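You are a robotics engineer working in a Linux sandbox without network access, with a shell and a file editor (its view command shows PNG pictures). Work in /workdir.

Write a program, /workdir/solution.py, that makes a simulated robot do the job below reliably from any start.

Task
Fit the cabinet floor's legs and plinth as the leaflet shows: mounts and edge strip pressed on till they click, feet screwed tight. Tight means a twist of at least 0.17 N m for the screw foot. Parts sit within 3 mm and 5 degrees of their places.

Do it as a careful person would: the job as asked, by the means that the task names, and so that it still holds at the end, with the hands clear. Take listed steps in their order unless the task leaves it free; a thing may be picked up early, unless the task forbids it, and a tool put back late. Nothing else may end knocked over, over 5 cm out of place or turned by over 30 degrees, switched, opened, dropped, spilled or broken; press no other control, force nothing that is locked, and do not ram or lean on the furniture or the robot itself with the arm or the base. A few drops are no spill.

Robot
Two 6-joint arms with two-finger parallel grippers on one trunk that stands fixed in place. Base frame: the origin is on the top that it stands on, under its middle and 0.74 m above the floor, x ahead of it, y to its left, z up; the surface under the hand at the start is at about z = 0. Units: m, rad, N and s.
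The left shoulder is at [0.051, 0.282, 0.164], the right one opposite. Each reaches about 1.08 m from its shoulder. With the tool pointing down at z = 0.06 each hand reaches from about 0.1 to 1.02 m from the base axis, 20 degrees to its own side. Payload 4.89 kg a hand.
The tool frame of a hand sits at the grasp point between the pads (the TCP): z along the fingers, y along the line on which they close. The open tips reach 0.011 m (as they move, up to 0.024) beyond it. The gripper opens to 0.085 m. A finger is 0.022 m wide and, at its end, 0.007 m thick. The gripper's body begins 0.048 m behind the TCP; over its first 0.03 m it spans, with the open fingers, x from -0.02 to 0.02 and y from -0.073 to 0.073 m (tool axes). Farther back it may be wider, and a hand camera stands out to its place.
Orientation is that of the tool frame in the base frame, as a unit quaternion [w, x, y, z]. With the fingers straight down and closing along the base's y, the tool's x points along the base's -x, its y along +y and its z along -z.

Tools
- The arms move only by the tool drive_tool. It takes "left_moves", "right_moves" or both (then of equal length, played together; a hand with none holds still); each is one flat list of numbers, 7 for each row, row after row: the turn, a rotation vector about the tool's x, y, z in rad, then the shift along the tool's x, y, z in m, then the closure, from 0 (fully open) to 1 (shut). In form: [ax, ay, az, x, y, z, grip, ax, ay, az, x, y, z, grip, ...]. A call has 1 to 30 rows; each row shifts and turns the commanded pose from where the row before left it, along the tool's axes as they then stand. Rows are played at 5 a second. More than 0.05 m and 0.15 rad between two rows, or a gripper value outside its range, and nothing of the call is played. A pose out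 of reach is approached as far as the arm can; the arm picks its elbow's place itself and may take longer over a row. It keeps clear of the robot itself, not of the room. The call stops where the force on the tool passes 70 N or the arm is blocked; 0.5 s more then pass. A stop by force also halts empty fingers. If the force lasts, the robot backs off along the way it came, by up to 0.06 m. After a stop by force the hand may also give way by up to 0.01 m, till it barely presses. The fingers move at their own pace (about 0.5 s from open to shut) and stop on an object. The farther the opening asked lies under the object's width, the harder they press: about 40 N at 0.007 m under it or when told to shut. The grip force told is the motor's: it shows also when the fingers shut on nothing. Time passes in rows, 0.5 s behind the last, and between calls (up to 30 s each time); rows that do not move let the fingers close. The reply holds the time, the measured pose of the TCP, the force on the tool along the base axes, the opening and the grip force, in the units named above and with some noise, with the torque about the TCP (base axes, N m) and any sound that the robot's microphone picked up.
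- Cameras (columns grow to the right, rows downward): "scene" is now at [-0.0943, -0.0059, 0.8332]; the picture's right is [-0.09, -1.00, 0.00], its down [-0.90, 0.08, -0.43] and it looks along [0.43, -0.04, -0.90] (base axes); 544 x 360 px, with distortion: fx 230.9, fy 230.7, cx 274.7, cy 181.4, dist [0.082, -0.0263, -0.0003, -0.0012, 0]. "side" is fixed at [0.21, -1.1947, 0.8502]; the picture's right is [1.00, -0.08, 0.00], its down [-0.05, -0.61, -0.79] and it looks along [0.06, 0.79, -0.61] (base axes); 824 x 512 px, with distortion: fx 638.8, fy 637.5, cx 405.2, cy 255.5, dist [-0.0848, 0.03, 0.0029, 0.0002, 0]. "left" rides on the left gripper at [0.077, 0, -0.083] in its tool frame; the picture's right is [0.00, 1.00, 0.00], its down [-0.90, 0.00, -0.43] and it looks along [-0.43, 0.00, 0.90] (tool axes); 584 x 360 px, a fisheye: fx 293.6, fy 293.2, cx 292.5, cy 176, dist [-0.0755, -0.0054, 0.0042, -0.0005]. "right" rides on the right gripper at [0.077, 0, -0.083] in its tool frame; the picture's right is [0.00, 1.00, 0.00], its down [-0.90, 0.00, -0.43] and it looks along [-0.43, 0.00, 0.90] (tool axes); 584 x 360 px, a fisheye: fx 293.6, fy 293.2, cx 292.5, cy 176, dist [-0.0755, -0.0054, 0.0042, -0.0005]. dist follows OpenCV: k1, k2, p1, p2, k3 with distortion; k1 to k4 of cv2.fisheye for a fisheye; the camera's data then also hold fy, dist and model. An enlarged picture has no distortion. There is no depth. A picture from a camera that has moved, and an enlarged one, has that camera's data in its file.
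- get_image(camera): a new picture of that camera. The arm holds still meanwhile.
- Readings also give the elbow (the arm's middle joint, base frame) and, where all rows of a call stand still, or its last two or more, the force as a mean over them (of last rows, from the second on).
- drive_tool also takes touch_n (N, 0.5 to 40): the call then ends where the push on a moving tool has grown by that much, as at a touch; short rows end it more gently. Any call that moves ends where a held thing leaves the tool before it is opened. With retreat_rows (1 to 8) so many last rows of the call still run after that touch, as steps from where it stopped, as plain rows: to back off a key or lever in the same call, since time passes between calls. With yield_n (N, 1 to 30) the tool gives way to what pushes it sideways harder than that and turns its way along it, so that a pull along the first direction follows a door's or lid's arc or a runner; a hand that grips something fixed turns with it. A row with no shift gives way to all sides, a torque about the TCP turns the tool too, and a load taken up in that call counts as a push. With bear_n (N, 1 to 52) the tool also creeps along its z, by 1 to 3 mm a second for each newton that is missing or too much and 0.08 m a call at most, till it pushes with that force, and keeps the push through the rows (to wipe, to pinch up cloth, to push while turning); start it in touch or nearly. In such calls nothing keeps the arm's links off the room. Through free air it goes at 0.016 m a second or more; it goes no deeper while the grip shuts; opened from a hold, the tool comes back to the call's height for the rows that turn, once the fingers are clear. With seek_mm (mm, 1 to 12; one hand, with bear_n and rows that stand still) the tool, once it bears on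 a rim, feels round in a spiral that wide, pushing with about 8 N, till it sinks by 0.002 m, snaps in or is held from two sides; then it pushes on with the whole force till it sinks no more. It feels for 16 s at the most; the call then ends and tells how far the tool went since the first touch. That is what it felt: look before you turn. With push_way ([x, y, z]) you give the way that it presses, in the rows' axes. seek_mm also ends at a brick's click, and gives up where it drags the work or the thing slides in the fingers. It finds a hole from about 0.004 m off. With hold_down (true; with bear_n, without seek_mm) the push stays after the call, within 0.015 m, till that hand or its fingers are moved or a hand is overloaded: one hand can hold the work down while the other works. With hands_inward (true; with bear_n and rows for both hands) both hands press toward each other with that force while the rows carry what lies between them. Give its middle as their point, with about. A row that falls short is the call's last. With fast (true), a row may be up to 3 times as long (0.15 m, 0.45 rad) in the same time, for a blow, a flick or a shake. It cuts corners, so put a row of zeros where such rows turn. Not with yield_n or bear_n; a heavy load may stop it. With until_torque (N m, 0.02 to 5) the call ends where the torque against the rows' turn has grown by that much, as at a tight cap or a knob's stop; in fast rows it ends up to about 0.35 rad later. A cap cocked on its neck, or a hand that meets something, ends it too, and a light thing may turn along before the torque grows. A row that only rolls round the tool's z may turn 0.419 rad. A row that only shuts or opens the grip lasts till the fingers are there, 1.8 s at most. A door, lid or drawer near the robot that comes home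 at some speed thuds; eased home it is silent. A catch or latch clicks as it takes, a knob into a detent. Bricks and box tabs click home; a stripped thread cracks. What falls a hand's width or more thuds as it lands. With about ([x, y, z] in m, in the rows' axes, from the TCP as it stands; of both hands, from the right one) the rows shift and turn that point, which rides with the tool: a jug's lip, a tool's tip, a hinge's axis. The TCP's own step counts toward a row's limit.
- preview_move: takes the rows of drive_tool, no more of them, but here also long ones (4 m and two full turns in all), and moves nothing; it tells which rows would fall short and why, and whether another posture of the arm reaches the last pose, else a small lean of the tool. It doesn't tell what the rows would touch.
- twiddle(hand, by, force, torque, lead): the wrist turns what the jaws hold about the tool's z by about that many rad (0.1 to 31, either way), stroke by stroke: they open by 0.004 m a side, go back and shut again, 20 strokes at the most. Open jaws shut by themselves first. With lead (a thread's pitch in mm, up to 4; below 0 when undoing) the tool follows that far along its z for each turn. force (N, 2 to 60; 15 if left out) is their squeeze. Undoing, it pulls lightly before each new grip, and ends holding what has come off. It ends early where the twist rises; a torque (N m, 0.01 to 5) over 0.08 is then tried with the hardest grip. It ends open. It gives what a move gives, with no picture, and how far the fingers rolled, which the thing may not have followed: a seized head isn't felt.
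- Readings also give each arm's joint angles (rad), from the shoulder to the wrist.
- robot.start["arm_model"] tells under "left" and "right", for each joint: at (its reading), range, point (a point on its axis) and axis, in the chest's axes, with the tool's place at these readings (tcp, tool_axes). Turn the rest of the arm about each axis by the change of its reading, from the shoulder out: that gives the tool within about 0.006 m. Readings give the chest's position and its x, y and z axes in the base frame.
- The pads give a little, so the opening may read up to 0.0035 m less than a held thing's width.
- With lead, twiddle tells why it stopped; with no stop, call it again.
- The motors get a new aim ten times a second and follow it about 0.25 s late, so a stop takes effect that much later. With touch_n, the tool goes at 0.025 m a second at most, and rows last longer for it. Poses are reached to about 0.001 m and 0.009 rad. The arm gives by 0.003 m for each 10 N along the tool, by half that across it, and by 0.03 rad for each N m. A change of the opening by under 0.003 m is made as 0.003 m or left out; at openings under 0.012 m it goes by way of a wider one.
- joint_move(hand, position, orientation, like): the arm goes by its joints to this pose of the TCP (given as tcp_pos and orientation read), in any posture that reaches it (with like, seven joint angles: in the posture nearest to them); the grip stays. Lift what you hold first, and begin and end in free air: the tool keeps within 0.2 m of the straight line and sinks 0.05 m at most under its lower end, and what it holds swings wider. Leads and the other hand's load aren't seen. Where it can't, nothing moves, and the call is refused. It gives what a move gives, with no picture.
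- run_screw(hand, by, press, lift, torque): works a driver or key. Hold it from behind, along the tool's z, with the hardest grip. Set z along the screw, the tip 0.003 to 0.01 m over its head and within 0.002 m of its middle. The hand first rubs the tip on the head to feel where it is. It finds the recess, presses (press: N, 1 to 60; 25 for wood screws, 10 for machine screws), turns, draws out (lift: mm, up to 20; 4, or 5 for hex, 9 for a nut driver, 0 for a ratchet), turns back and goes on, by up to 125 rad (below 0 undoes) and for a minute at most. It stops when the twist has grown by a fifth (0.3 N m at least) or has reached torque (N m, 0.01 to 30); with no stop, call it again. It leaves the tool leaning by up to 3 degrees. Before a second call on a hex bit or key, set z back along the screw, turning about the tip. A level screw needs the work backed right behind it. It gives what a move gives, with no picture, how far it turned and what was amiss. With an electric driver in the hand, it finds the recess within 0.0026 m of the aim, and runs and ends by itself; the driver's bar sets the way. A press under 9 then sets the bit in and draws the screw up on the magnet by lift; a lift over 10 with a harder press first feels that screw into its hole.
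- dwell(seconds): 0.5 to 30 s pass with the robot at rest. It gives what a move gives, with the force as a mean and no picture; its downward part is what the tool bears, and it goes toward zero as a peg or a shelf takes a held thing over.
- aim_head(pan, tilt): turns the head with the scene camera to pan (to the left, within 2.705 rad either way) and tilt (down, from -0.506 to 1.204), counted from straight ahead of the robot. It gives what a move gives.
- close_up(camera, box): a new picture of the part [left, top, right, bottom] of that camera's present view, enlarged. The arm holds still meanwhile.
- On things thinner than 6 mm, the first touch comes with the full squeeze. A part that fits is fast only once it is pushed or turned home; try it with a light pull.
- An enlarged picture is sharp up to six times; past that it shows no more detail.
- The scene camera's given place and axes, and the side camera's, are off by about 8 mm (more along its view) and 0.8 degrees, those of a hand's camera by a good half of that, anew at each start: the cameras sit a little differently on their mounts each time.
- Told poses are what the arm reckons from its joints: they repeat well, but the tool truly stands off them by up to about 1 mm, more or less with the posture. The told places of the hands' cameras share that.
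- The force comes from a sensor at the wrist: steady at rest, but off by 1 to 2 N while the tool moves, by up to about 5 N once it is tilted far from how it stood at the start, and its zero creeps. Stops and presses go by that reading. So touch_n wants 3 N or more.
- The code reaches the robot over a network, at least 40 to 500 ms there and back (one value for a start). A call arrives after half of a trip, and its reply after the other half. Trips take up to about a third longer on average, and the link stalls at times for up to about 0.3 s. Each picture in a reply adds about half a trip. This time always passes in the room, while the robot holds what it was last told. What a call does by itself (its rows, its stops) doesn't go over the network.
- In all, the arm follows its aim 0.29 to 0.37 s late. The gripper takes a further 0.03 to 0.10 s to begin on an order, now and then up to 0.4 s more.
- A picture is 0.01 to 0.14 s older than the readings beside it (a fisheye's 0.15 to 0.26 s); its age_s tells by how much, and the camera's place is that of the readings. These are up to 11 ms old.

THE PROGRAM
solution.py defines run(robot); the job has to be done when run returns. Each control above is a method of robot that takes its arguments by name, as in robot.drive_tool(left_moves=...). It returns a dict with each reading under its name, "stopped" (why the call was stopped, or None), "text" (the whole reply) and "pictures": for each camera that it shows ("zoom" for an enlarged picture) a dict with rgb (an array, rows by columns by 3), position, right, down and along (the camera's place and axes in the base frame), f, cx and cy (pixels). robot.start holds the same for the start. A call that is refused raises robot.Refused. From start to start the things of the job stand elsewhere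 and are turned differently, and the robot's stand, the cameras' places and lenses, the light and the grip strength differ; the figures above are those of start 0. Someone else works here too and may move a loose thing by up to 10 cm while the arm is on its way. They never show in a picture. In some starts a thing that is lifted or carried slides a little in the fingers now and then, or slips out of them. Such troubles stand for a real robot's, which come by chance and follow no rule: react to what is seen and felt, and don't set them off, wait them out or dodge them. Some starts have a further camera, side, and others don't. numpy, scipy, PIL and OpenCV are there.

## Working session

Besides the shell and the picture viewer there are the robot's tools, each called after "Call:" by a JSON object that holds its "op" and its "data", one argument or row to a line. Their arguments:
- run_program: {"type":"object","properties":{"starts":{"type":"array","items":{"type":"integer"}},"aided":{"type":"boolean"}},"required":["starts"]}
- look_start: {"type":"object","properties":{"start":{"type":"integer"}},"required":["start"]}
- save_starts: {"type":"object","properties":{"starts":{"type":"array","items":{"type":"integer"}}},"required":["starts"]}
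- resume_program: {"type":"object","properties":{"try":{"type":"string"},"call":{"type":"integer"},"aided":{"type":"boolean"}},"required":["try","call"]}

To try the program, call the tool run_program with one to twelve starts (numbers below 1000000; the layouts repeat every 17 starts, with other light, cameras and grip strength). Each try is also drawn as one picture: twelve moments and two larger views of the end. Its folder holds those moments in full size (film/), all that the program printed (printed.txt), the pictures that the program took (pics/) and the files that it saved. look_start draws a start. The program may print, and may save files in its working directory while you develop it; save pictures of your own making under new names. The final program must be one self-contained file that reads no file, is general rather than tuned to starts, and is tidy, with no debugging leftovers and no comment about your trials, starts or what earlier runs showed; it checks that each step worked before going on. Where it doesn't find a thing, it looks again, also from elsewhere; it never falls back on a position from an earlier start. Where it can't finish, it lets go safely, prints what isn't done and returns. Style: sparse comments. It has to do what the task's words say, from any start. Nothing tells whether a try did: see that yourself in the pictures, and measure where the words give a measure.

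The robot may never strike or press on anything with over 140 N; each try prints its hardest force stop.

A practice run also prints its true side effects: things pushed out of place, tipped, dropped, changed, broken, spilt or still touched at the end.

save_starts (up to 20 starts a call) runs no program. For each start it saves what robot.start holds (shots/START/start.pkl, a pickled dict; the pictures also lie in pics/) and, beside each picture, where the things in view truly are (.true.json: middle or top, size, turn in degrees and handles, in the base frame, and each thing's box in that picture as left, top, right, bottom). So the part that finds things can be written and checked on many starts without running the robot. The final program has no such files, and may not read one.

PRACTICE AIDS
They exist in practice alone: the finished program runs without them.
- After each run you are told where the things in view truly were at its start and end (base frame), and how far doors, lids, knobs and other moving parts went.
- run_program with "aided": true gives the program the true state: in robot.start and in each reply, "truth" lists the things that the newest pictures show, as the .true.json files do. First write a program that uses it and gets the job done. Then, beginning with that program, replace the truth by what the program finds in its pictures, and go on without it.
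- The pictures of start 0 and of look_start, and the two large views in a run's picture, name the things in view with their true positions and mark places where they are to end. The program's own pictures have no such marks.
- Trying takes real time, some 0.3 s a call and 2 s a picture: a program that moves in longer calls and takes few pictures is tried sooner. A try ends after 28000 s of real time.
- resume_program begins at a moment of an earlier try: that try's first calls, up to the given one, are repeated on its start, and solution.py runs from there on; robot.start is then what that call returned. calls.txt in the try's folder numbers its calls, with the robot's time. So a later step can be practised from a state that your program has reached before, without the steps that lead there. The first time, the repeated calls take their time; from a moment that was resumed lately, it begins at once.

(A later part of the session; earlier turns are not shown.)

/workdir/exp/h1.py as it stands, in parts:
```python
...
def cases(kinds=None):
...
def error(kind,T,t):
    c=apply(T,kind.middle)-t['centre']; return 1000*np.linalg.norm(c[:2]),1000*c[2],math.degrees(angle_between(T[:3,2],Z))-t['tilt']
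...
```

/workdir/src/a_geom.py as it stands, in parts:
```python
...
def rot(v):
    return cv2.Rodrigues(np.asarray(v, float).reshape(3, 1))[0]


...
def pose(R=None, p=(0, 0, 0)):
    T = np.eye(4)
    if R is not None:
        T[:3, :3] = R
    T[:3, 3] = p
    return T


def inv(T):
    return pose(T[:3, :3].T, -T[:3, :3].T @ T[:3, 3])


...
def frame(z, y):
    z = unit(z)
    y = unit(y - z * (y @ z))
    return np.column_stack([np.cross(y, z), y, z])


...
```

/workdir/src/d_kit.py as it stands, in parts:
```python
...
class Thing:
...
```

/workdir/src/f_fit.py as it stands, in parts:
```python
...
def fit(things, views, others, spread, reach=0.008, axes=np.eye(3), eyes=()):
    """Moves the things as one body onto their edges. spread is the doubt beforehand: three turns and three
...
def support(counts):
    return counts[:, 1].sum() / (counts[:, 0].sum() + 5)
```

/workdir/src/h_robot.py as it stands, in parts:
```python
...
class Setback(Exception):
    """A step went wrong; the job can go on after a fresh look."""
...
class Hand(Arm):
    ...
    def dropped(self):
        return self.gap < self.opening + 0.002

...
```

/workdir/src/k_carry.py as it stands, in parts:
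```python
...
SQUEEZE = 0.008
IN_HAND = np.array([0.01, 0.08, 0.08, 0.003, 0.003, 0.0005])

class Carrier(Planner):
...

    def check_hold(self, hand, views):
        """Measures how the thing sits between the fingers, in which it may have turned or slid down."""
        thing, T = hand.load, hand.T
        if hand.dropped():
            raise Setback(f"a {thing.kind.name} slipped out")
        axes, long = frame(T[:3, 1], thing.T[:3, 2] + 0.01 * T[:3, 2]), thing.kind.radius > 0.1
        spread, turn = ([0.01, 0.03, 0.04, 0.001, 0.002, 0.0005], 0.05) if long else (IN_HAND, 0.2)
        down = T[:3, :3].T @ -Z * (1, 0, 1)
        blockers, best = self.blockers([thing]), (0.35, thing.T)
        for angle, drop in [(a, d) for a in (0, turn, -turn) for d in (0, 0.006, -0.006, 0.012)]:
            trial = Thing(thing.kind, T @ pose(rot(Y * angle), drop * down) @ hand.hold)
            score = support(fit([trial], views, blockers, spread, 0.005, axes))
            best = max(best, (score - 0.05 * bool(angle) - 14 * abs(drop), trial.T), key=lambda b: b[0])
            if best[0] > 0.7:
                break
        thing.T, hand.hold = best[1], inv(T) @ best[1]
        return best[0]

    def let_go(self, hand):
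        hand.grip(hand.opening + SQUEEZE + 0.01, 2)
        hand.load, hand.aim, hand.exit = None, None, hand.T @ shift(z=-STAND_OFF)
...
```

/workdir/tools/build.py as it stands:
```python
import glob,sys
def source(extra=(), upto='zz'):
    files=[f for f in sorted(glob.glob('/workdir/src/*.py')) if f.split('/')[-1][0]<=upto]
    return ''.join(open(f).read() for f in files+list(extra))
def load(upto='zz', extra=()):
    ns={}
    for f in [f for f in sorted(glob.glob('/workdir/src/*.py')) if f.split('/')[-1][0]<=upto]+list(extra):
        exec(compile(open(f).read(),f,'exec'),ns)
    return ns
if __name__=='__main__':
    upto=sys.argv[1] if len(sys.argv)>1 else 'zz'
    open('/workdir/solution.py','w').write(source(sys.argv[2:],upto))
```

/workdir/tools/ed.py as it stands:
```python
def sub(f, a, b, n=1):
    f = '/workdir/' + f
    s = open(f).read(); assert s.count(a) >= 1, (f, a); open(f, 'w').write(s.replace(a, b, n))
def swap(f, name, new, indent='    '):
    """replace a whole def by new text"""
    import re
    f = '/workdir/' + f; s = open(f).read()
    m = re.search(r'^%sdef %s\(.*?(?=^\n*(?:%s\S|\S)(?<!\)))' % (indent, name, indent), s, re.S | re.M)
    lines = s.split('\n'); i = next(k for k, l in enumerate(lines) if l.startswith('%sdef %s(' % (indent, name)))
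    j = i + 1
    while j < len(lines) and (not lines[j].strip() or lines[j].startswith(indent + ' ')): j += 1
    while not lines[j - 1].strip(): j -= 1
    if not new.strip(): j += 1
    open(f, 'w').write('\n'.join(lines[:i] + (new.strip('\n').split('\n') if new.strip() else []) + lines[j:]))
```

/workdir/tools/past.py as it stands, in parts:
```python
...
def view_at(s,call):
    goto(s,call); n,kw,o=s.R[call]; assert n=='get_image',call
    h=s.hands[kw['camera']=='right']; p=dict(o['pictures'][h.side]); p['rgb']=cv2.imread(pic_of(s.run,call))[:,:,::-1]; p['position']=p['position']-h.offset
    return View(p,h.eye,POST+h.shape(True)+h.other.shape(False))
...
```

```bash
cd /workdir && python - <<'E'
import sys; sys.path[:0]=['tools']
from ed import *
swap('src/k_carry.py','check_hold','''
    def check_hold(self, hand, views):
        """Measures how the thing sits between the fingers; a big turn or slide is believed only if it shows clearly."""
        thing, T = hand.load, hand.T
        if hand.dropped():
            raise Setback(f"a {thing.kind.name} slipped out")
        spread, turn = (LONG_HOLD, 0.05) if thing.kind.radius > 0.1 else (SMALL_HOLD, 0.2)
        axes, down = frame(T[:3, 1], thing.T[:3, 2] + 0.01 * T[:3, 2]), T[:3, :3].T @ -Z * (1, 0, 1)
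        slips = [(angle, drop, 0.1 + 0.15 * bool(angle) + 14 * abs(drop))
                 for angle in (0, turn, -turn) for drop in (0, 0.006, -0.006, 0.012)]
        blockers, best = self.blockers([thing]), (0.25, thing.T)
        for angle, drop, doubt in [(0, 0, 0)] + slips:
            trial = Thing(thing.kind, T @ pose(rot(Y * angle), drop * down) @ hand.hold)
            score = support(fit([trial], views, blockers, spread * (WIDER if doubt else 1), 0.005, axes))
            best = max(best, (score - doubt, trial.T), key=lambda b: b[0])
            if doubt and best[0] > 0.6:
                break
        thing.T, hand.hold = best[1], inv(T) @ best[1]
        return best[0]
''')
sub('src/k_carry.py','''IN_HAND = np.array([0.01, 0.08, 0.08, 0.003, 0.003, 0.0005])''','''SMALL_HOLD = np.array([0.01, 0.025, 0.025, 0.0015, 0.0015, 0.0005])
LONG_HOLD = np.array([0.01, 0.03, 0.04, 0.001, 0.002, 0.0005])
WIDER = np.array([1, 3, 3, 2, 2, 1])''')
E
cat > exp/h5.py <<'E'
from h1 import *
E={}
for s,h,d,t in cases(('BOARD','STRIP')):
    V=[view_at(s,c) for c in d['calls']]; s.state[h.side+'_finger_gap']=h.opening+0.007
    sc=s.check_hold(h,V); k=h.load.kind
    print(d['run'][4:],d['kind'],'old %.1f %.1f t%.1f'%error(k,d['T']@d['after'],t),'| new %.1f %.1f t%.1f'%error(k,h.load.T,t),'%.2f'%sc, end=' ;; ')
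E
cd exp; OMP_NUM_THREADS=1 python h5.py | tr ';' '\n' | grep -E "[3-9]\.[0-9]|0\.[0-5][0-9] *$"; cd ..; python tools/build.py zz exp/dbg.py; OMP_NUM_THREADS=1 python exp/smoke.py 3 | tail -3
```

```text
 start14 STRIP old 1.0 0.4 t-4.4 | new 1.0 0.4 t-4.4 0.48 
 start15 STRIP old 6.0 -0.3 t-0.3 | new 6.0 -0.3 t-0.3 0.78 
 start15 STRIP old 5.9 0.4 t-0.3 | new 5.9 0.4 t-0.3 0.82 
m True 118/1s | m True 176/2s | m True 233/3s | m True 304/2s | c True 345/1s | c True 383/0s | f True 494/2s | f True 603/2s | f True 715/1s | f True 823/1s | b True 858/0s | s True 924/1s | end 930.0000000000417
```

```bash
cd /workdir; cp solution.py exp/sol_037.py
```

```text
(no output)
```

Call:
{"op": "run_program", "data": {
  "starts": [23,33,34,35,36,37,38,39,40,41,42,43],
  "aided": true
}}

```text
start 23: the program ran to its end; ended at 1150 s after 526 calls; force stops 0; side effects: none; picture: runs/037_start23/film.png
truly, at the start (base frame, m): cabinet floor panel middle [0.304, -0.064, 0.012], turned 91.0 degrees; plinth clip middle [0.546, 0.259, 0.015], turned 160.0 degrees; plinth clip middle [0.448, -0.534, 0.015], turned 84.0 degrees; plinth board middle [0.29, 0.11, 0.047], turned 0.0 degrees; leg mount middle [0.112, 0.286, 0.02], turned -47.0 degrees; screw foot middle [0.105, 0.188, 0.02], turned -83.0 degrees; leg mount middle [0.368, -0.283, 0.025], turned 102.0 degrees; screw foot middle [0.08, -0.549, 0.02], turned -100.0 degrees; leg mount middle [0.11, 0.082, 0.02], turned -165.0 degrees; screw foot middle [0.35, 0.299, 0.028], turned 17.0 degrees; leg mount middle [0.248, -0.324, 0.034], turned -102.0 degrees; screw foot middle [0.393, -0.393, 0.028], turned 103.0 degrees; plinth edge strip middle [0.29, -0.31, 0.008], turned 0.0 degrees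; leaflet middle [0.601, -0.079, 0.133], turned -97.0 degrees
truly, at the end (base frame, m): cabinet floor panel middle [0.303, -0.064, 0.012], turned 91.0 degrees; plinth clip middle [0.368, 0.042, 0.041], turned 91.0 degrees; plinth clip middle [0.372, -0.168, 0.041], turned 90.0 degrees; plinth board middle [0.395, -0.064, 0.069], turned 91.0 degrees; leg mount middle [0.253, -0.17, 0.041], turned -90.0 degrees; screw foot middle [0.253, -0.17, 0.083], turned 18.0 degrees; leg mount middle [0.249, 0.04, 0.041], turned -89.0 degrees; screw foot middle [0.357, -0.168, 0.083], turned 128.0 degrees; leg mount middle [0.353, 0.042, 0.041], turned -89.0 degrees; screw foot middle [0.249, 0.04, 0.083], turned 23.0 degrees; leg mount middle [0.357, -0.168, 0.041], turned -90.0 degrees; screw foot middle [0.353, 0.042, 0.083], turned 177.0 degrees; plinth edge strip middle [0.395, -0.064, 0.103], turned 91.0 degrees
Setback: the panel was not where it had been
All parts are fitted.

start 33: the program ran to its end; ended at 981 s after 497 calls; force stops 0; side effects: none; picture: runs/037_start33/film.png
truly, at the start (base frame, m): cabinet floor panel middle [0.287, 0.015, 0.012], turned -2.0 degrees; plinth clip middle [0.493, 0.343, 0.015], turned -178.0 degrees; plinth clip middle [0.632, -0.239, 0.015], turned 61.0 degrees; plinth board middle [0.34, 0.26, 0.047], turned 0.0 degrees; leg mount middle [0.186, 0.388, 0.02], turned 122.0 degrees; screw foot middle [0.202, 0.504, 0.028], turned 99.0 degrees; leg mount middle [0.507, -0.243, 0.02], turned -50.0 degrees; screw foot middle [0.255, -0.384, 0.028], turned 47.0 degrees; leg mount middle [0.261, 0.177, 0.023], turned -82.0 degrees; screw foot middle [0.345, 0.425, 0.036], turned -90.0 degrees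; leg mount middle [0.15, -0.184, 0.028], turned -155.0 degrees; screw foot middle [0.146, -0.266, 0.028], turned 165.0 degrees; plinth edge strip middle [0.276, -0.155, 0.008], turned -2.0 degrees; taped screw carton middle [0.71, -0.5, 0.03], turned -98.0 degrees; leaflet middle [0.617, 0.066, 0.133], turned -91.0 degrees
truly, at the end (base frame, m): cabinet floor panel middle [0.287, 0.015, 0.012], turned -2.0 degrees; plinth clip middle [0.39, -0.055, 0.041], turned -2.0 degrees; plinth clip middle [0.179, -0.049, 0.041], turned -2.0 degrees; plinth board middle [0.284, -0.076, 0.069], turned -2.0 degrees; leg mount middle [0.183, 0.07, 0.041], turned -3.0 degrees; screw foot middle [0.183, 0.07, 0.083], turned 102.0 degrees; leg mount middle [0.393, 0.064, 0.041], turned -3.0 degrees; screw foot middle [0.18, -0.034, 0.083], turned 76.0 degrees; leg mount middle [0.18, -0.034, 0.041], turned -3.0 degrees; screw foot middle [0.393, 0.064, 0.083], turned -142.0 degrees; leg mount middle [0.39, -0.04, 0.041], turned -3.0 degrees; screw foot middle [0.39, -0.04, 0.083], turned -159.0 degrees; plinth edge strip middle [0.284, -0.076, 0.103], turned -2.0 degrees
All parts are fitted.

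start 34: the program ran to its end; ended at 985 s after 505 calls; force stops 0; side effects: none; picture: runs/037_start34/film.png
truly, at the start (base frame, m): cabinet floor panel middle [0.275, -0.049, 0.012], turned -8.0 degrees; plinth clip middle [0.429, 0.306, 0.015], turned -164.0 degrees; plinth clip middle [0.437, -0.383, 0.015], turned -164.0 degrees; plinth board middle [0.34, 0.16, 0.047], turned 0.0 degrees; leg mount middle [0.503, 0.247, 0.02], turned -124.0 degrees; screw foot middle [0.469, 0.4, 0.028], turned 24.0 degrees; leg mount middle [0.172, -0.38, 0.02], turned -93.0 degrees; screw foot middle [0.369, -0.521, 0.028], turned 119.0 degrees; leg mount middle [0.226, 0.416, 0.02], turned -164.0 degrees; screw foot middle [0.329, 0.388, 0.028], turned 80.0 degrees; leg mount middle [0.399, -0.238, 0.032], turned 7.0 degrees; screw foot middle [0.223, -0.479, 0.028], turned 49.0 degrees; plinth edge strip middle [0.272, -0.261, 0.008], turned -170.0 degrees; leaflet middle [0.638, -0.111, 0.133], turned -95.0 degrees; taped screw carton middle [0.71, -0.6, 0.03], turned -98.0 degrees
truly, at the end (base frame, m): cabinet floor panel middle [0.276, -0.049, 0.012], turned -8.0 degrees; plinth clip middle [0.163, -0.102, 0.041], turned -8.0 degrees; plinth clip middle [0.371, -0.13, 0.041], turned -8.0 degrees; plinth board middle [0.264, -0.14, 0.069], turned -8.0 degrees; leg mount middle [0.387, -0.011, 0.041], turned 172.0 degrees; screw foot middle [0.179, 0.016, 0.083], turned -37.0 degrees; leg mount middle [0.165, -0.087, 0.041], turned 171.0 degrees; screw foot middle [0.387, -0.011, 0.083], turned -165.0 degrees; leg mount middle [0.179, 0.016, 0.041], turned 172.0 degrees; screw foot middle [0.373, -0.115, 0.083], turned 53.0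 degrees; leg mount middle [0.373, -0.115, 0.041], turned 171.0 degrees; screw foot middle [0.165, -0.087, 0.083], turned 65.0 degrees; plinth edge strip middle [0.264, -0.14, 0.103], turned 172.0 degrees
Setback: the fingers met something on the way to a strip
All parts are fitted.

start 35: the program ran to its end; ended at 1363 s after 911 calls; force stops 0; side effects: none; picture: runs/037_start35/film.png
truly, at the start (base frame, m): cabinet floor panel middle [0.228, -0.171, 0.012], turned -13.0 degrees; plinth clip middle [0.479, 0.163, 0.015], turned 53.0 degrees; plinth clip middle [0.513, -0.504, 0.015], turned -83.0 degrees; plinth board middle [0.34, 0.06, 0.047], turned 0.0 degrees; leg mount middle [0.344, 0.301, 0.02], turned 1.0 degrees; screw foot middle [0.108, 0.225, 0.028], turned 17.0 degrees; leg mount middle [0.298, -0.362, 0.02], turned 89.0 degrees; screw foot middle [0.192, -0.579, 0.028], turned 51.0 degrees; leg mount middle [0.444, 0.28, 0.02], turned -171.0 degrees; screw foot middle [0.196, 0.158, 0.028], turned 142.0 degrees; leg mount middle [0.195, -0.359, 0.02], turned -73.0 degrees; screw foot middle [0.343, -0.594, 0.028], turned 52.0 degrees; plinth edge strip middle [0.488, -0.268, 0.008], turned -92.0 degrees; leaflet middle [0.633, -0.103, 0.133], turned -89.0 degrees; taped screw carton middle [0.71, -0.7, 0.03], turned -98.0 degrees
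truly, at the end (base frame, m): cabinet floor panel middle [0.229, -0.17, 0.012], turned -13.0 degrees; plinth clip middle [0.111, -0.212, 0.041], turned -14.0 degrees; plinth clip middle [0.316, -0.26, 0.041], turned -14.0 degrees; plinth board middle [0.208, -0.26, 0.069], turned -13.0 degrees; leg mount middle [0.138, -0.096, 0.041], turned -13.0 degrees; screw foot middle [0.319, -0.245, 0.083], turned -35.0 degrees; leg mount middle [0.319, -0.245, 0.041], turned -14.0 degrees; screw foot middle [0.115, -0.197, 0.083], turned -72.0 degrees; leg mount middle [0.343, -0.144, 0.041], turned -14.0 degrees; screw foot middle [0.343, -0.144, 0.083], turned 117.0 degrees; leg mount middle [0.115, -0.197, 0.041], turned -14.0 degrees; screw foot middle [0.138, -0.096, 0.083], turned 168.0 degrees; plinth edge strip middle [0.208, -0.26, 0.103], turned 167.0 degrees
Setback: the panel was not where it had been
All parts are fitted.

start 36: the program ran to its end; ended at 1055 s after 507 calls; force stops 0; side effects: none; picture: runs/037_start36/film.png
truly, at the start (base frame, m): cabinet floor panel middle [0.199, 0.16, 0.012], turned -84.0 degrees; plinth clip middle [0.546, 0.557, 0.015], turned 31.0 degrees; plinth clip middle [0.51, -0.227, 0.015], turned 22.0 degrees; plinth board middle [0.34, 0.36, 0.047], turned 0.0 degrees; leg mount middle [0.387, 0.245, 0.023], turned -96.0 degrees; screw foot middle [0.403, 0.472, 0.028], turned 117.0 degrees; leg mount middle [0.145, -0.176, 0.02], turned -82.0 degrees; screw foot middle [0.229, -0.292, 0.028], turned -164.0 degrees; leg mount middle [0.174, 0.549, 0.02], turned 49.0 degrees; screw foot middle [0.472, 0.297, 0.028], turned 107.0 degrees; leg mount middle [0.438, 0.102, 0.023], turned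 -3.0 degrees; screw foot middle [0.34, -0.335, 0.028], turned -26.0 degrees; plinth edge strip middle [0.351, -0.07, 0.008], turned -2.0 degrees; leaflet middle [0.629, 0.091, 0.133], turned -93.0 degrees
truly, at the end (base frame, m): cabinet floor panel middle [0.275, 0.166, 0.012], turned -84.0 degrees; plinth clip middle [0.22, 0.055, 0.041], turned -84.0 degrees; plinth clip middle [0.197, 0.264, 0.041], turned -85.0 degrees; plinth board middle [0.184, 0.157, 0.069], turned -84.0 degrees; leg mount middle [0.316, 0.276, 0.041], turned -84.0 degrees; screw foot middle [0.316, 0.276, 0.083], turned 88.0 degrees; leg mount middle [0.235, 0.056, 0.041], turned -83.0 degrees; screw foot middle [0.212, 0.265, 0.083], turned -105.0 degrees; leg mount middle [0.212, 0.265, 0.041], turned 95.0 degrees; screw foot middle [0.338, 0.067, 0.083], turned 152.0 degrees; leg mount middle [0.338, 0.067, 0.041], turned -84.0 degrees; screw foot middle [0.235, 0.056, 0.083], turned 52.0 degrees; plinth edge strip middle [0.183, 0.157, 0.103], turned -84.0 degrees
All parts are fitted.

start 37: the program ran to its end; ended at 1179 s after 554 calls; force stops 0; side effects: none; picture: runs/037_start37/film.png
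truly, at the start (base frame, m): cabinet floor panel middle [0.33, -0.15, 0.012], turned -90.0 degrees; plinth clip middle [0.301, 0.325, 0.015], turned -139.0 degrees; plinth clip middle [0.465, -0.544, 0.015], turned 109.0 degrees; plinth board middle [0.34, 0.06, 0.047], turned 0.0 degrees; leg mount middle [0.51, 0.215, 0.02], turned 164.0 degrees; screw foot middle [0.158, 0.271, 0.028], turned 123.0 degrees; leg mount middle [0.204, -0.392, 0.02], turned 107.0 degrees; screw foot middle [0.192, -0.505, 0.028], turned 116.0 degrees; leg mount middle [0.172, 0.176, 0.02], turned 108.0 degrees; screw foot middle [0.421, 0.327, 0.028], turned 90.0 degrees; leg mount middle [0.504, -0.415, 0.02], turned 149.0 degrees; screw foot middle [0.31, -0.657, 0.028], turned 92.0 degrees; plinth edge strip middle [0.34, -0.359, 0.008], turned 0.0 degrees; leaflet middle [0.63, -0.078, 0.133], turned -93.0 degrees; taped screw carton middle [0.71, -0.7, 0.03], turned -98.0 degrees
truly, at the end (base frame, m): cabinet floor panel middle [0.329, -0.15, 0.012], turned -90.0 degrees; plinth clip middle [0.262, -0.255, 0.041], turned -90.0 degrees; plinth clip middle [0.261, -0.045, 0.041], turned -90.0 degrees; plinth board middle [0.237, -0.151, 0.069], turned -90.0 degrees; leg mount middle [0.38, -0.045, 0.041], turned 89.0 degrees; screw foot middle [0.278, -0.255, 0.083], turned 62.0 degrees; leg mount middle [0.278, -0.255, 0.041], turned -91.0 degrees; screw foot middle [0.276, -0.045, 0.083], turned -176.0 degrees; leg mount middle [0.381, -0.255, 0.041], turned -91.0 degrees; screw foot middle [0.381, -0.255, 0.083], turned 29.0 degrees; leg mount middle [0.276, -0.045, 0.041], turned -91.0 degrees; screw foot middle [0.38, -0.045, 0.083], turned -157.0 degrees; plinth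 edge strip middle [0.237, -0.151, 0.103], turned 90.0 degrees
All parts are fitted.

start 38: the program ran to its end; ended at 1276 s after 524 calls; force stops 0; side effects: none; picture: runs/037_start38/film.png
truly, at the start (base frame, m): cabinet floor panel middle [0.283, -0.095, 0.012], turned 176.0 degrees; plinth clip middle [0.353, 0.32, 0.015], turned 179.0 degrees; plinth clip middle [0.538, -0.479, 0.015], turned -8.0 degrees; plinth board middle [0.34, 0.06, 0.047], turned 0.0 degrees; leg mount middle [0.489, 0.206, 0.02], turned -104.0 degrees; screw foot middle [0.106, 0.146, 0.028], turned -12.0 degrees; leg mount middle [0.405, -0.342, 0.027], turned -82.0 degrees; screw foot middle [0.135, -0.27, 0.028], turned -79.0 degrees; leg mount middle [0.181, 0.134, 0.02], turned 89.0 degrees; screw foot middle [0.19, 0.318, 0.028], turned 68.0 degrees; leg mount middle [0.18, -0.546, 0.02], turned -177.0 degrees; screw foot middle [0.447, -0.624, 0.028], turned -65.0 degrees; plinth edge strip middle [0.32, -0.358, 0.008], turned -9.0 degrees; leaflet middle [0.625, -0.174, 0.133], turned -85.0 degrees; taped screw carton middle [0.71, -0.7, 0.03], turned -98.0 degrees
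truly, at the end (base frame, m): cabinet floor panel middle [0.283, -0.095, 0.012], turned 176.0 degrees; plinth clip middle [0.392, -0.036, 0.041], turned 175.0 degrees; plinth clip middle [0.183, -0.021, 0.041], turned 175.0 degrees; plinth board middle [0.29, -0.004, 0.069], turned -4.0 degrees; leg mount middle [0.391, -0.051, 0.041], turned 175.0 degrees; screw foot middle [0.391, -0.051, 0.083], turned -46.0 degrees; leg mount middle [0.182, -0.036, 0.041], turned 175.0 degrees; screw foot middle [0.182, -0.036, 0.083], turned -60.0 degrees; leg mount middle [0.384, -0.155, 0.041], turned 175.0 degrees; screw foot middle [0.174, -0.14, 0.083], turned -37.0 degrees; leg mount middle [0.174, -0.14, 0.041], turned 175.0 degrees; screw foot middle [0.384, -0.155, 0.083], turned 13.0 degrees; plinth edge strip middle [0.29, -0.004, 0.103], turned 176.0 degrees
All parts are fitted.

start 39: the program ran to its end; ended at 76 s after 26 calls; force stops 0; side effects: none; picture: runs/037_start39/film.png
truly, at the start (base frame, m): cabinet floor panel middle [0.33, 0.05, 0.012], turned -90.0 degrees; plinth clip middle [0.514, 0.324, 0.015], turned -71.0 degrees; plinth clip middle [0.119, -0.241, 0.015], turned -26.0 degrees; plinth board middle [0.34, 0.26, 0.047], turned 0.0 degrees; leg mount middle [0.173, 0.315, 0.02], turned -17.0 degrees; screw foot middle [0.179, 0.501, 0.028], turned -106.0 degrees; leg mount middle [0.47, -0.216, 0.02], turned 149.0 degrees; screw foot middle [0.255, -0.325, 0.036], turned -90.0 degrees; leg mount middle [0.43, 0.443, 0.02], turned 128.0 degrees; screw foot middle [0.137, 0.131, 0.028], turned 163.0 degrees; leg mount middle [0.071, -0.111, 0.02], turned -34.0 degrees; screw foot middle [0.432, -0.387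, 0.028], turned 64.0 degrees; plinth edge strip middle [0.261, -0.147, 0.008], turned -5.0 degrees; leaflet middle [0.628, 0.012, 0.133], turned -92.0 degrees
truly, at the end (base frame, m): cabinet floor panel middle [0.33, 0.05, 0.012], turned -90.0 degrees; plinth clip middle [0.514, 0.324, 0.015], turned -71.0 degrees; plinth clip middle [0.119, -0.241, 0.015], turned -26.0 degrees; plinth board middle [0.34, 0.26, 0.047], turned 0.0 degrees; leg mount middle [0.173, 0.315, 0.02], turned -17.0 degrees; screw foot middle [0.179, 0.501, 0.028], turned -106.0 degrees; leg mount middle [0.47, -0.216, 0.02], turned 149.0 degrees; screw foot middle [0.255, -0.325, 0.036], turned -90.0 degrees; leg mount middle [0.43, 0.443, 0.02], turned 128.0 degrees; screw foot middle [0.137, 0.131, 0.028], turned 163.0 degrees; leg mount middle [0.071, -0.111, 0.02], turned -34.0 degrees; screw foot middle [0.432, -0.387, 0.028], turned 64.0 degrees; plinth edge strip middle [0.261, -0.147, 0.008], turned -5.0 degrees
Stopped: the panel was not found
Not done: a mount is not fitted; a mount is not fitted; a mount is not fitted; a mount is not fitted; a clip is not fitted; a clip is not fitted; a foot is not fitted; a foot is not fitted; a foot is not fitted; a foot is not fitted; a board is not fitted; a strip is not fitted

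start 40: the program ran to its end; ended at 1217 s after 723 calls; force stops 0; side effects: none; picture: runs/037_start40/film.png
truly, at the start (base frame, m): cabinet floor panel middle [0.304, -0.064, 0.012], turned 91.0 degrees; plinth clip middle [0.546, 0.259, 0.015], turned 160.0 degrees; plinth clip middle [0.448, -0.534, 0.015], turned 84.0 degrees; plinth board middle [0.29, 0.11, 0.047], turned 0.0 degrees; leg mount middle [0.112, 0.286, 0.02], turned -47.0 degrees; screw foot middle [0.105, 0.188, 0.02], turned -83.0 degrees; leg mount middle [0.368, -0.282, 0.025], turned 102.0 degrees; screw foot middle [0.08, -0.548, 0.02], turned -100.0 degrees; leg mount middle [0.11, 0.082, 0.02], turned -165.0 degrees; screw foot middle [0.35, 0.299, 0.028], turned 17.0 degrees; leg mount middle [0.248, -0.324, 0.034], turned -102.0 degrees; screw foot middle [0.393, -0.393, 0.028], turned 103.0 degrees; plinth edge strip middle [0.29, -0.31, 0.008], turned 0.0 degrees; leaflet middle [0.601, -0.079, 0.133], turned -97.0 degrees; taped screw carton middle [0.66, -0.65, 0.03], turned -98.0 degrees
truly, at the end (base frame, m): cabinet floor panel middle [0.303, -0.064, 0.012], turned 91.0 degrees; plinth clip middle [0.368, 0.042, 0.041], turned 91.0 degrees; plinth clip middle [0.372, -0.167, 0.041], turned 91.0 degrees; plinth board middle [0.394, -0.062, 0.069], turned 91.0 degrees; leg mount middle [0.353, 0.042, 0.041], turned 90.0 degrees; screw foot middle [0.253, -0.17, 0.083], turned 3.0 degrees; leg mount middle [0.253, -0.17, 0.041], turned -90.0 degrees; screw foot middle [0.357, -0.168, 0.083], turned 38.0 degrees; leg mount middle [0.249, 0.04, 0.041], turned -90.0 degrees; screw foot middle [0.249, 0.04, 0.083], turned 19.0 degrees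; leg mount middle [0.357, -0.168, 0.041], turned -90.0 degrees; screw foot middle [0.353, 0.042, 0.083], turned 180.0 degrees; plinth edge strip middle [0.395, -0.062, 0.103], turned 91.0 degrees
Setback: the left arm was held up (stopped in row 26 (left hand): the held thing left the tool; the commanded pose is now the measured one)
All parts are fitted.

start 41: the program ran to its end; ended at 994 s after 538 calls; force stops 0; side effects: none; picture: runs/037_start41/film.png
truly, at the start (base frame, m): cabinet floor panel middle [0.31, -0.109, 0.012], turned -170.0 degrees; plinth clip middle [0.545, 0.216, 0.015], turned 54.0 degrees; plinth clip middle [0.622, -0.477, 0.015], turned -73.0 degrees; plinth board middle [0.34, 0.06, 0.047], turned 0.0 degrees; leg mount middle [0.173, 0.253, 0.02], turned -129.0 degrees; screw foot middle [0.091, 0.105, 0.028], turned 98.0 degrees; leg mount middle [0.446, -0.578, 0.02], turned -4.0 degrees; screw foot middle [0.288, -0.288, 0.031], turned 1.0 degrees; leg mount middle [0.414, 0.138, 0.02], turned -144.0 degrees; screw foot middle [0.294, 0.341, 0.028], turned -86.0 degrees; leg mount middle [0.218, -0.387, 0.027], turned -53.0 degrees; screw foot middle [0.366, -0.595, 0.028], turned 65.0 degrees; plinth edge strip middle [0.34, -0.36, 0.008], turned 0.0 degrees; leaflet middle [0.634, -0.212, 0.133], turned -93.0 degrees; taped screw carton middle [0.71, -0.7, 0.03], turned -98.0 degrees
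truly, at the end (base frame, m): cabinet floor panel middle [0.309, -0.11, 0.012], turned -171.0 degrees; plinth clip middle [0.401, -0.027, 0.041], turned -171.0 degrees; plinth clip middle [0.195, -0.061, 0.041], turned -171.0 degrees; plinth board middle [0.295, -0.019, 0.069], turned 9.0 degrees; leg mount middle [0.197, -0.076, 0.041], turned 8.0 degrees; screw foot middle [0.214, -0.178, 0.083], turned 108.0 degrees; leg mount middle [0.404, -0.042, 0.041], turned -171.0 degrees; screw foot middle [0.404, -0.042, 0.083], turned 54.0 degrees; leg mount middle [0.421, -0.144, 0.041], turned -172.0 degrees; screw foot middle [0.197, -0.076, 0.083], turned -95.0 degrees; leg mount middle [0.214, -0.178, 0.041], turned 8.0 degrees; screw foot middle [0.421, -0.144, 0.083], turned 144.0 degrees; plinth edge strip middle [0.295, -0.019, 0.103], turned 9.0 degrees
Setback: the right arm was held up (stopped in row 7 (right hand): the held thing left the tool; the commanded pose is now the measured one)
Setback: a mount was not gripped well
Setback: the right arm was held up (stopped in row 4 (right hand): the held thing left the tool; the commanded pose is now the measured one)
Setback: the right arm was held up (stopped in row 7 (right hand): the held thing left the tool; the commanded pose is now the measured one)
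All parts are fitted.

start 42: the program ran to its end; ended at 1068 s after 523 calls; force stops 0; side effects: none; picture: runs/037_start42/film.png
truly, at the start (base frame, m): cabinet floor panel middle [0.33, -0.05, 0.012], turned -90.0 degrees; plinth clip middle [0.556, 0.286, 0.015], turned 89.0 degrees; plinth clip middle [0.575, -0.311, 0.015], turned -8.0 degrees; plinth board middle [0.34, 0.16, 0.047], turned 0.0 degrees; leg mount middle [0.308, 0.404, 0.02], turned -12.0 degrees; screw foot middle [0.185, 0.275, 0.028], turned -55.0 degrees; leg mount middle [0.4, -0.286, 0.029], turned 179.0 degrees; screw foot middle [0.034, -0.262, 0.028], turned -156.0 degrees; leg mount middle [0.167, 0.011, 0.02], turned -121.0 degrees; screw foot middle [0.4, 0.383, 0.028], turned 3.0 degrees; leg mount middle [0.228, -0.261, 0.031], turned -173.0 degrees; screw foot middle [0.166, -0.527, 0.028], turned 21.0 degrees; plinth edge strip middle [0.34, -0.26, 0.008], turned 0.0 degrees; leaflet middle [0.655, -0.027, 0.133], turned -92.0 degrees
truly, at the end (base frame, m): cabinet floor panel middle [0.329, -0.05, 0.012], turned -90.0 degrees; plinth clip middle [0.262, -0.154, 0.041], turned -90.0 degrees; plinth clip middle [0.262, 0.055, 0.041], turned -90.0 degrees; plinth board middle [0.237, -0.049, 0.069], turned -90.0 degrees; leg mount middle [0.381, -0.155, 0.041], turned -91.0 degrees; screw foot middle [0.381, 0.055, 0.083], turned -68.0 degrees; leg mount middle [0.381, 0.055, 0.041], turned -91.0 degrees; screw foot middle [0.381, -0.155, 0.083], turned -113.0 degrees; leg mount middle [0.277, 0.055, 0.041], turned 89.0 degrees; screw foot middle [0.277, 0.055, 0.083], turned 0.0 degrees; leg mount middle [0.277, -0.155, 0.041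], turned -91.0 degrees; screw foot middle [0.277, -0.155, 0.083], turned 174.0 degrees; plinth edge strip middle [0.237, -0.049, 0.103], turned 90.0 degrees
All parts are fitted.

start 43: the program ran to its end; ended at 836 s after 416 calls; force stops 0; side effects: none; picture: runs/037_start43/film.png
truly, at the start (base frame, m): cabinet floor panel middle [0.213, -0.012, 0.012], turned -95.0 degrees; plinth clip middle [0.461, 0.332, 0.015], turned 176.0 degrees; plinth clip middle [0.406, -0.275, 0.015], turned -170.0 degrees; plinth board middle [0.34, 0.21, 0.047], turned 0.0 degrees; leg mount middle [0.285, 0.437, 0.02], turned 81.0 degrees; screw foot middle [0.359, 0.523, 0.028], turned -53.0 degrees; leg mount middle [0.484, -0.392, 0.02], turned -178.0 degrees; screw foot middle [0.249, -0.49, 0.028], turned -116.0 degrees; leg mount middle [0.345, 0.29, 0.044], turned -90.0 degrees; screw foot middle [0.606, 0.337, 0.028], turned 129.0 degrees; leg mount middle [0.451, -0.005, 0.021], turned 122.0 degrees; screw foot middle [0.411, -0.368, 0.02], turned 133.0 degrees; plinth edge strip middle [0.34, -0.21, 0.008], turned 0.0 degrees; leaflet middle [0.637, 0.03, 0.133], turned -85.0 degrees
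truly, at the end (base frame, m): cabinet floor panel middle [0.272, -0.016, 0.012], turned -95.0 degrees; plinth clip middle [0.215, 0.095, 0.041], turned -95.0 degrees; plinth clip middle [0.38, 0.36, 0.039], turned -119.0 degrees; plinth board middle [0.34, 0.21, 0.047], turned 0.0 degrees; leg mount middle [0.211, -0.116, 0.041], turned -95.0 degrees; screw foot middle [0.359, 0.523, 0.028], turned -53.0 degrees; leg mount middle [0.23, 0.093, 0.041], turned 84.0 degrees; screw foot middle [0.249, -0.49, 0.028], turned -116.0 degrees; leg mount middle [0.333, 0.084, 0.041], turned -96.0 degrees; screw foot middle [0.606, 0.337, 0.028], turned 129.0 degrees; leg mount middle [0.315, -0.125, 0.041], turned -95.0 degrees; screw foot middle [0.411, -0.368, 0.02], turned 133.0 degrees; plinth edge strip middle [0.34, -0.21, 0.008], turned 0.0 degrees
Setback: the fingers met something on the way to a mount
Setback: the fingers met something on the way to a mount
Setback: the fingers met something on the way to a mount
Setback: the fingers met something on the way to a mount
Setback: the fingers met something on the way to a mount
Setback: the fingers met something on the way to a mount
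Setback: the fingers met something on the way to a mount
Setback: the fingers met something on the way to a mount
Setback: the fingers met something on the way to a mount
Setback: the fingers met something on the way to a mount
Setback: no way was found to move a clip
Setback: no way was found to move a clip
Setback: no way was found to move a clip
Setback: no way was found to move a clip
Setback: no way was found to move a clip
Setback: no way was found to move a clip
Setback: no way was found to move a clip
Setback: no way was found to move a clip
Setback: no way was found to move a clip
Not done: a clip is not fitted; a foot is not fitted; a foot is not fitted; a foot is not fitted; a foot is not fitted; a board is not fitted; a strip is not fitted
```

```bash
cd /workdir && wc -l src/* && ls runs | tail -15
```

```text
    93 src/a_geom.py
    77 src/b_solid.py
   189 src/c_arm.py
    88 src/d_kit.py
    99 src/e_view.py
    92 src/f_fit.py
   199 src/g_find.py
   254 src/h_robot.py
   131 src/i_survey.py
   170 src/j_plan.py
   175 src/k_carry.py
   514 src/l_job.py
  2081 total
036_start6
036_start7
036_start9
037_start23
037_start33
037_start34
037_start35
037_start36
037_start37
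037_start38
037_start39
037_start40
037_start41
037_start42
037_start43
```

```bash
cd /workdir && cat runs/037_start39/log.txt | head -40; cat runs/037_start39/printed.txt | head; ls runs/037_start39 runs/037_start39/pics
```

```text
   67 #25 survey SETBACK the panel was not found
   75 #26 finish loose 0 
   75 #26 cpu 16.734771119
Stopped: the panel was not found
Not done: a mount is not fitted; a mount is not fitted; a mount is not fitted; a mount is not fitted; a clip is not fitted; a clip is not fitted; a foot is not fitted; a foot is not fitted; a foot is not fitted; a foot is not fitted; a board is not fitted; a strip is not fitted
runs/037_start39:
calls.txt
film
film.png
log.txt
pics
printed.txt
replies.pkl
solution.py

runs/037_start39/pics:
000_left.json
000_left.png
000_right.json
000_right.png
000_scene.json
000_scene.png
000_side.json
000_side.png
005_left.json
005_left.png
009_left.json
009_left.png
012_right.json
012_right.png
016_right.json
016_right.png
019_right.json
019_right.png
021_right.json
021_right.png
024_left.json
024_left.png
026_left.json
026_left.png
029_right.json
029_right.png
033_left.json
033_left.png
```

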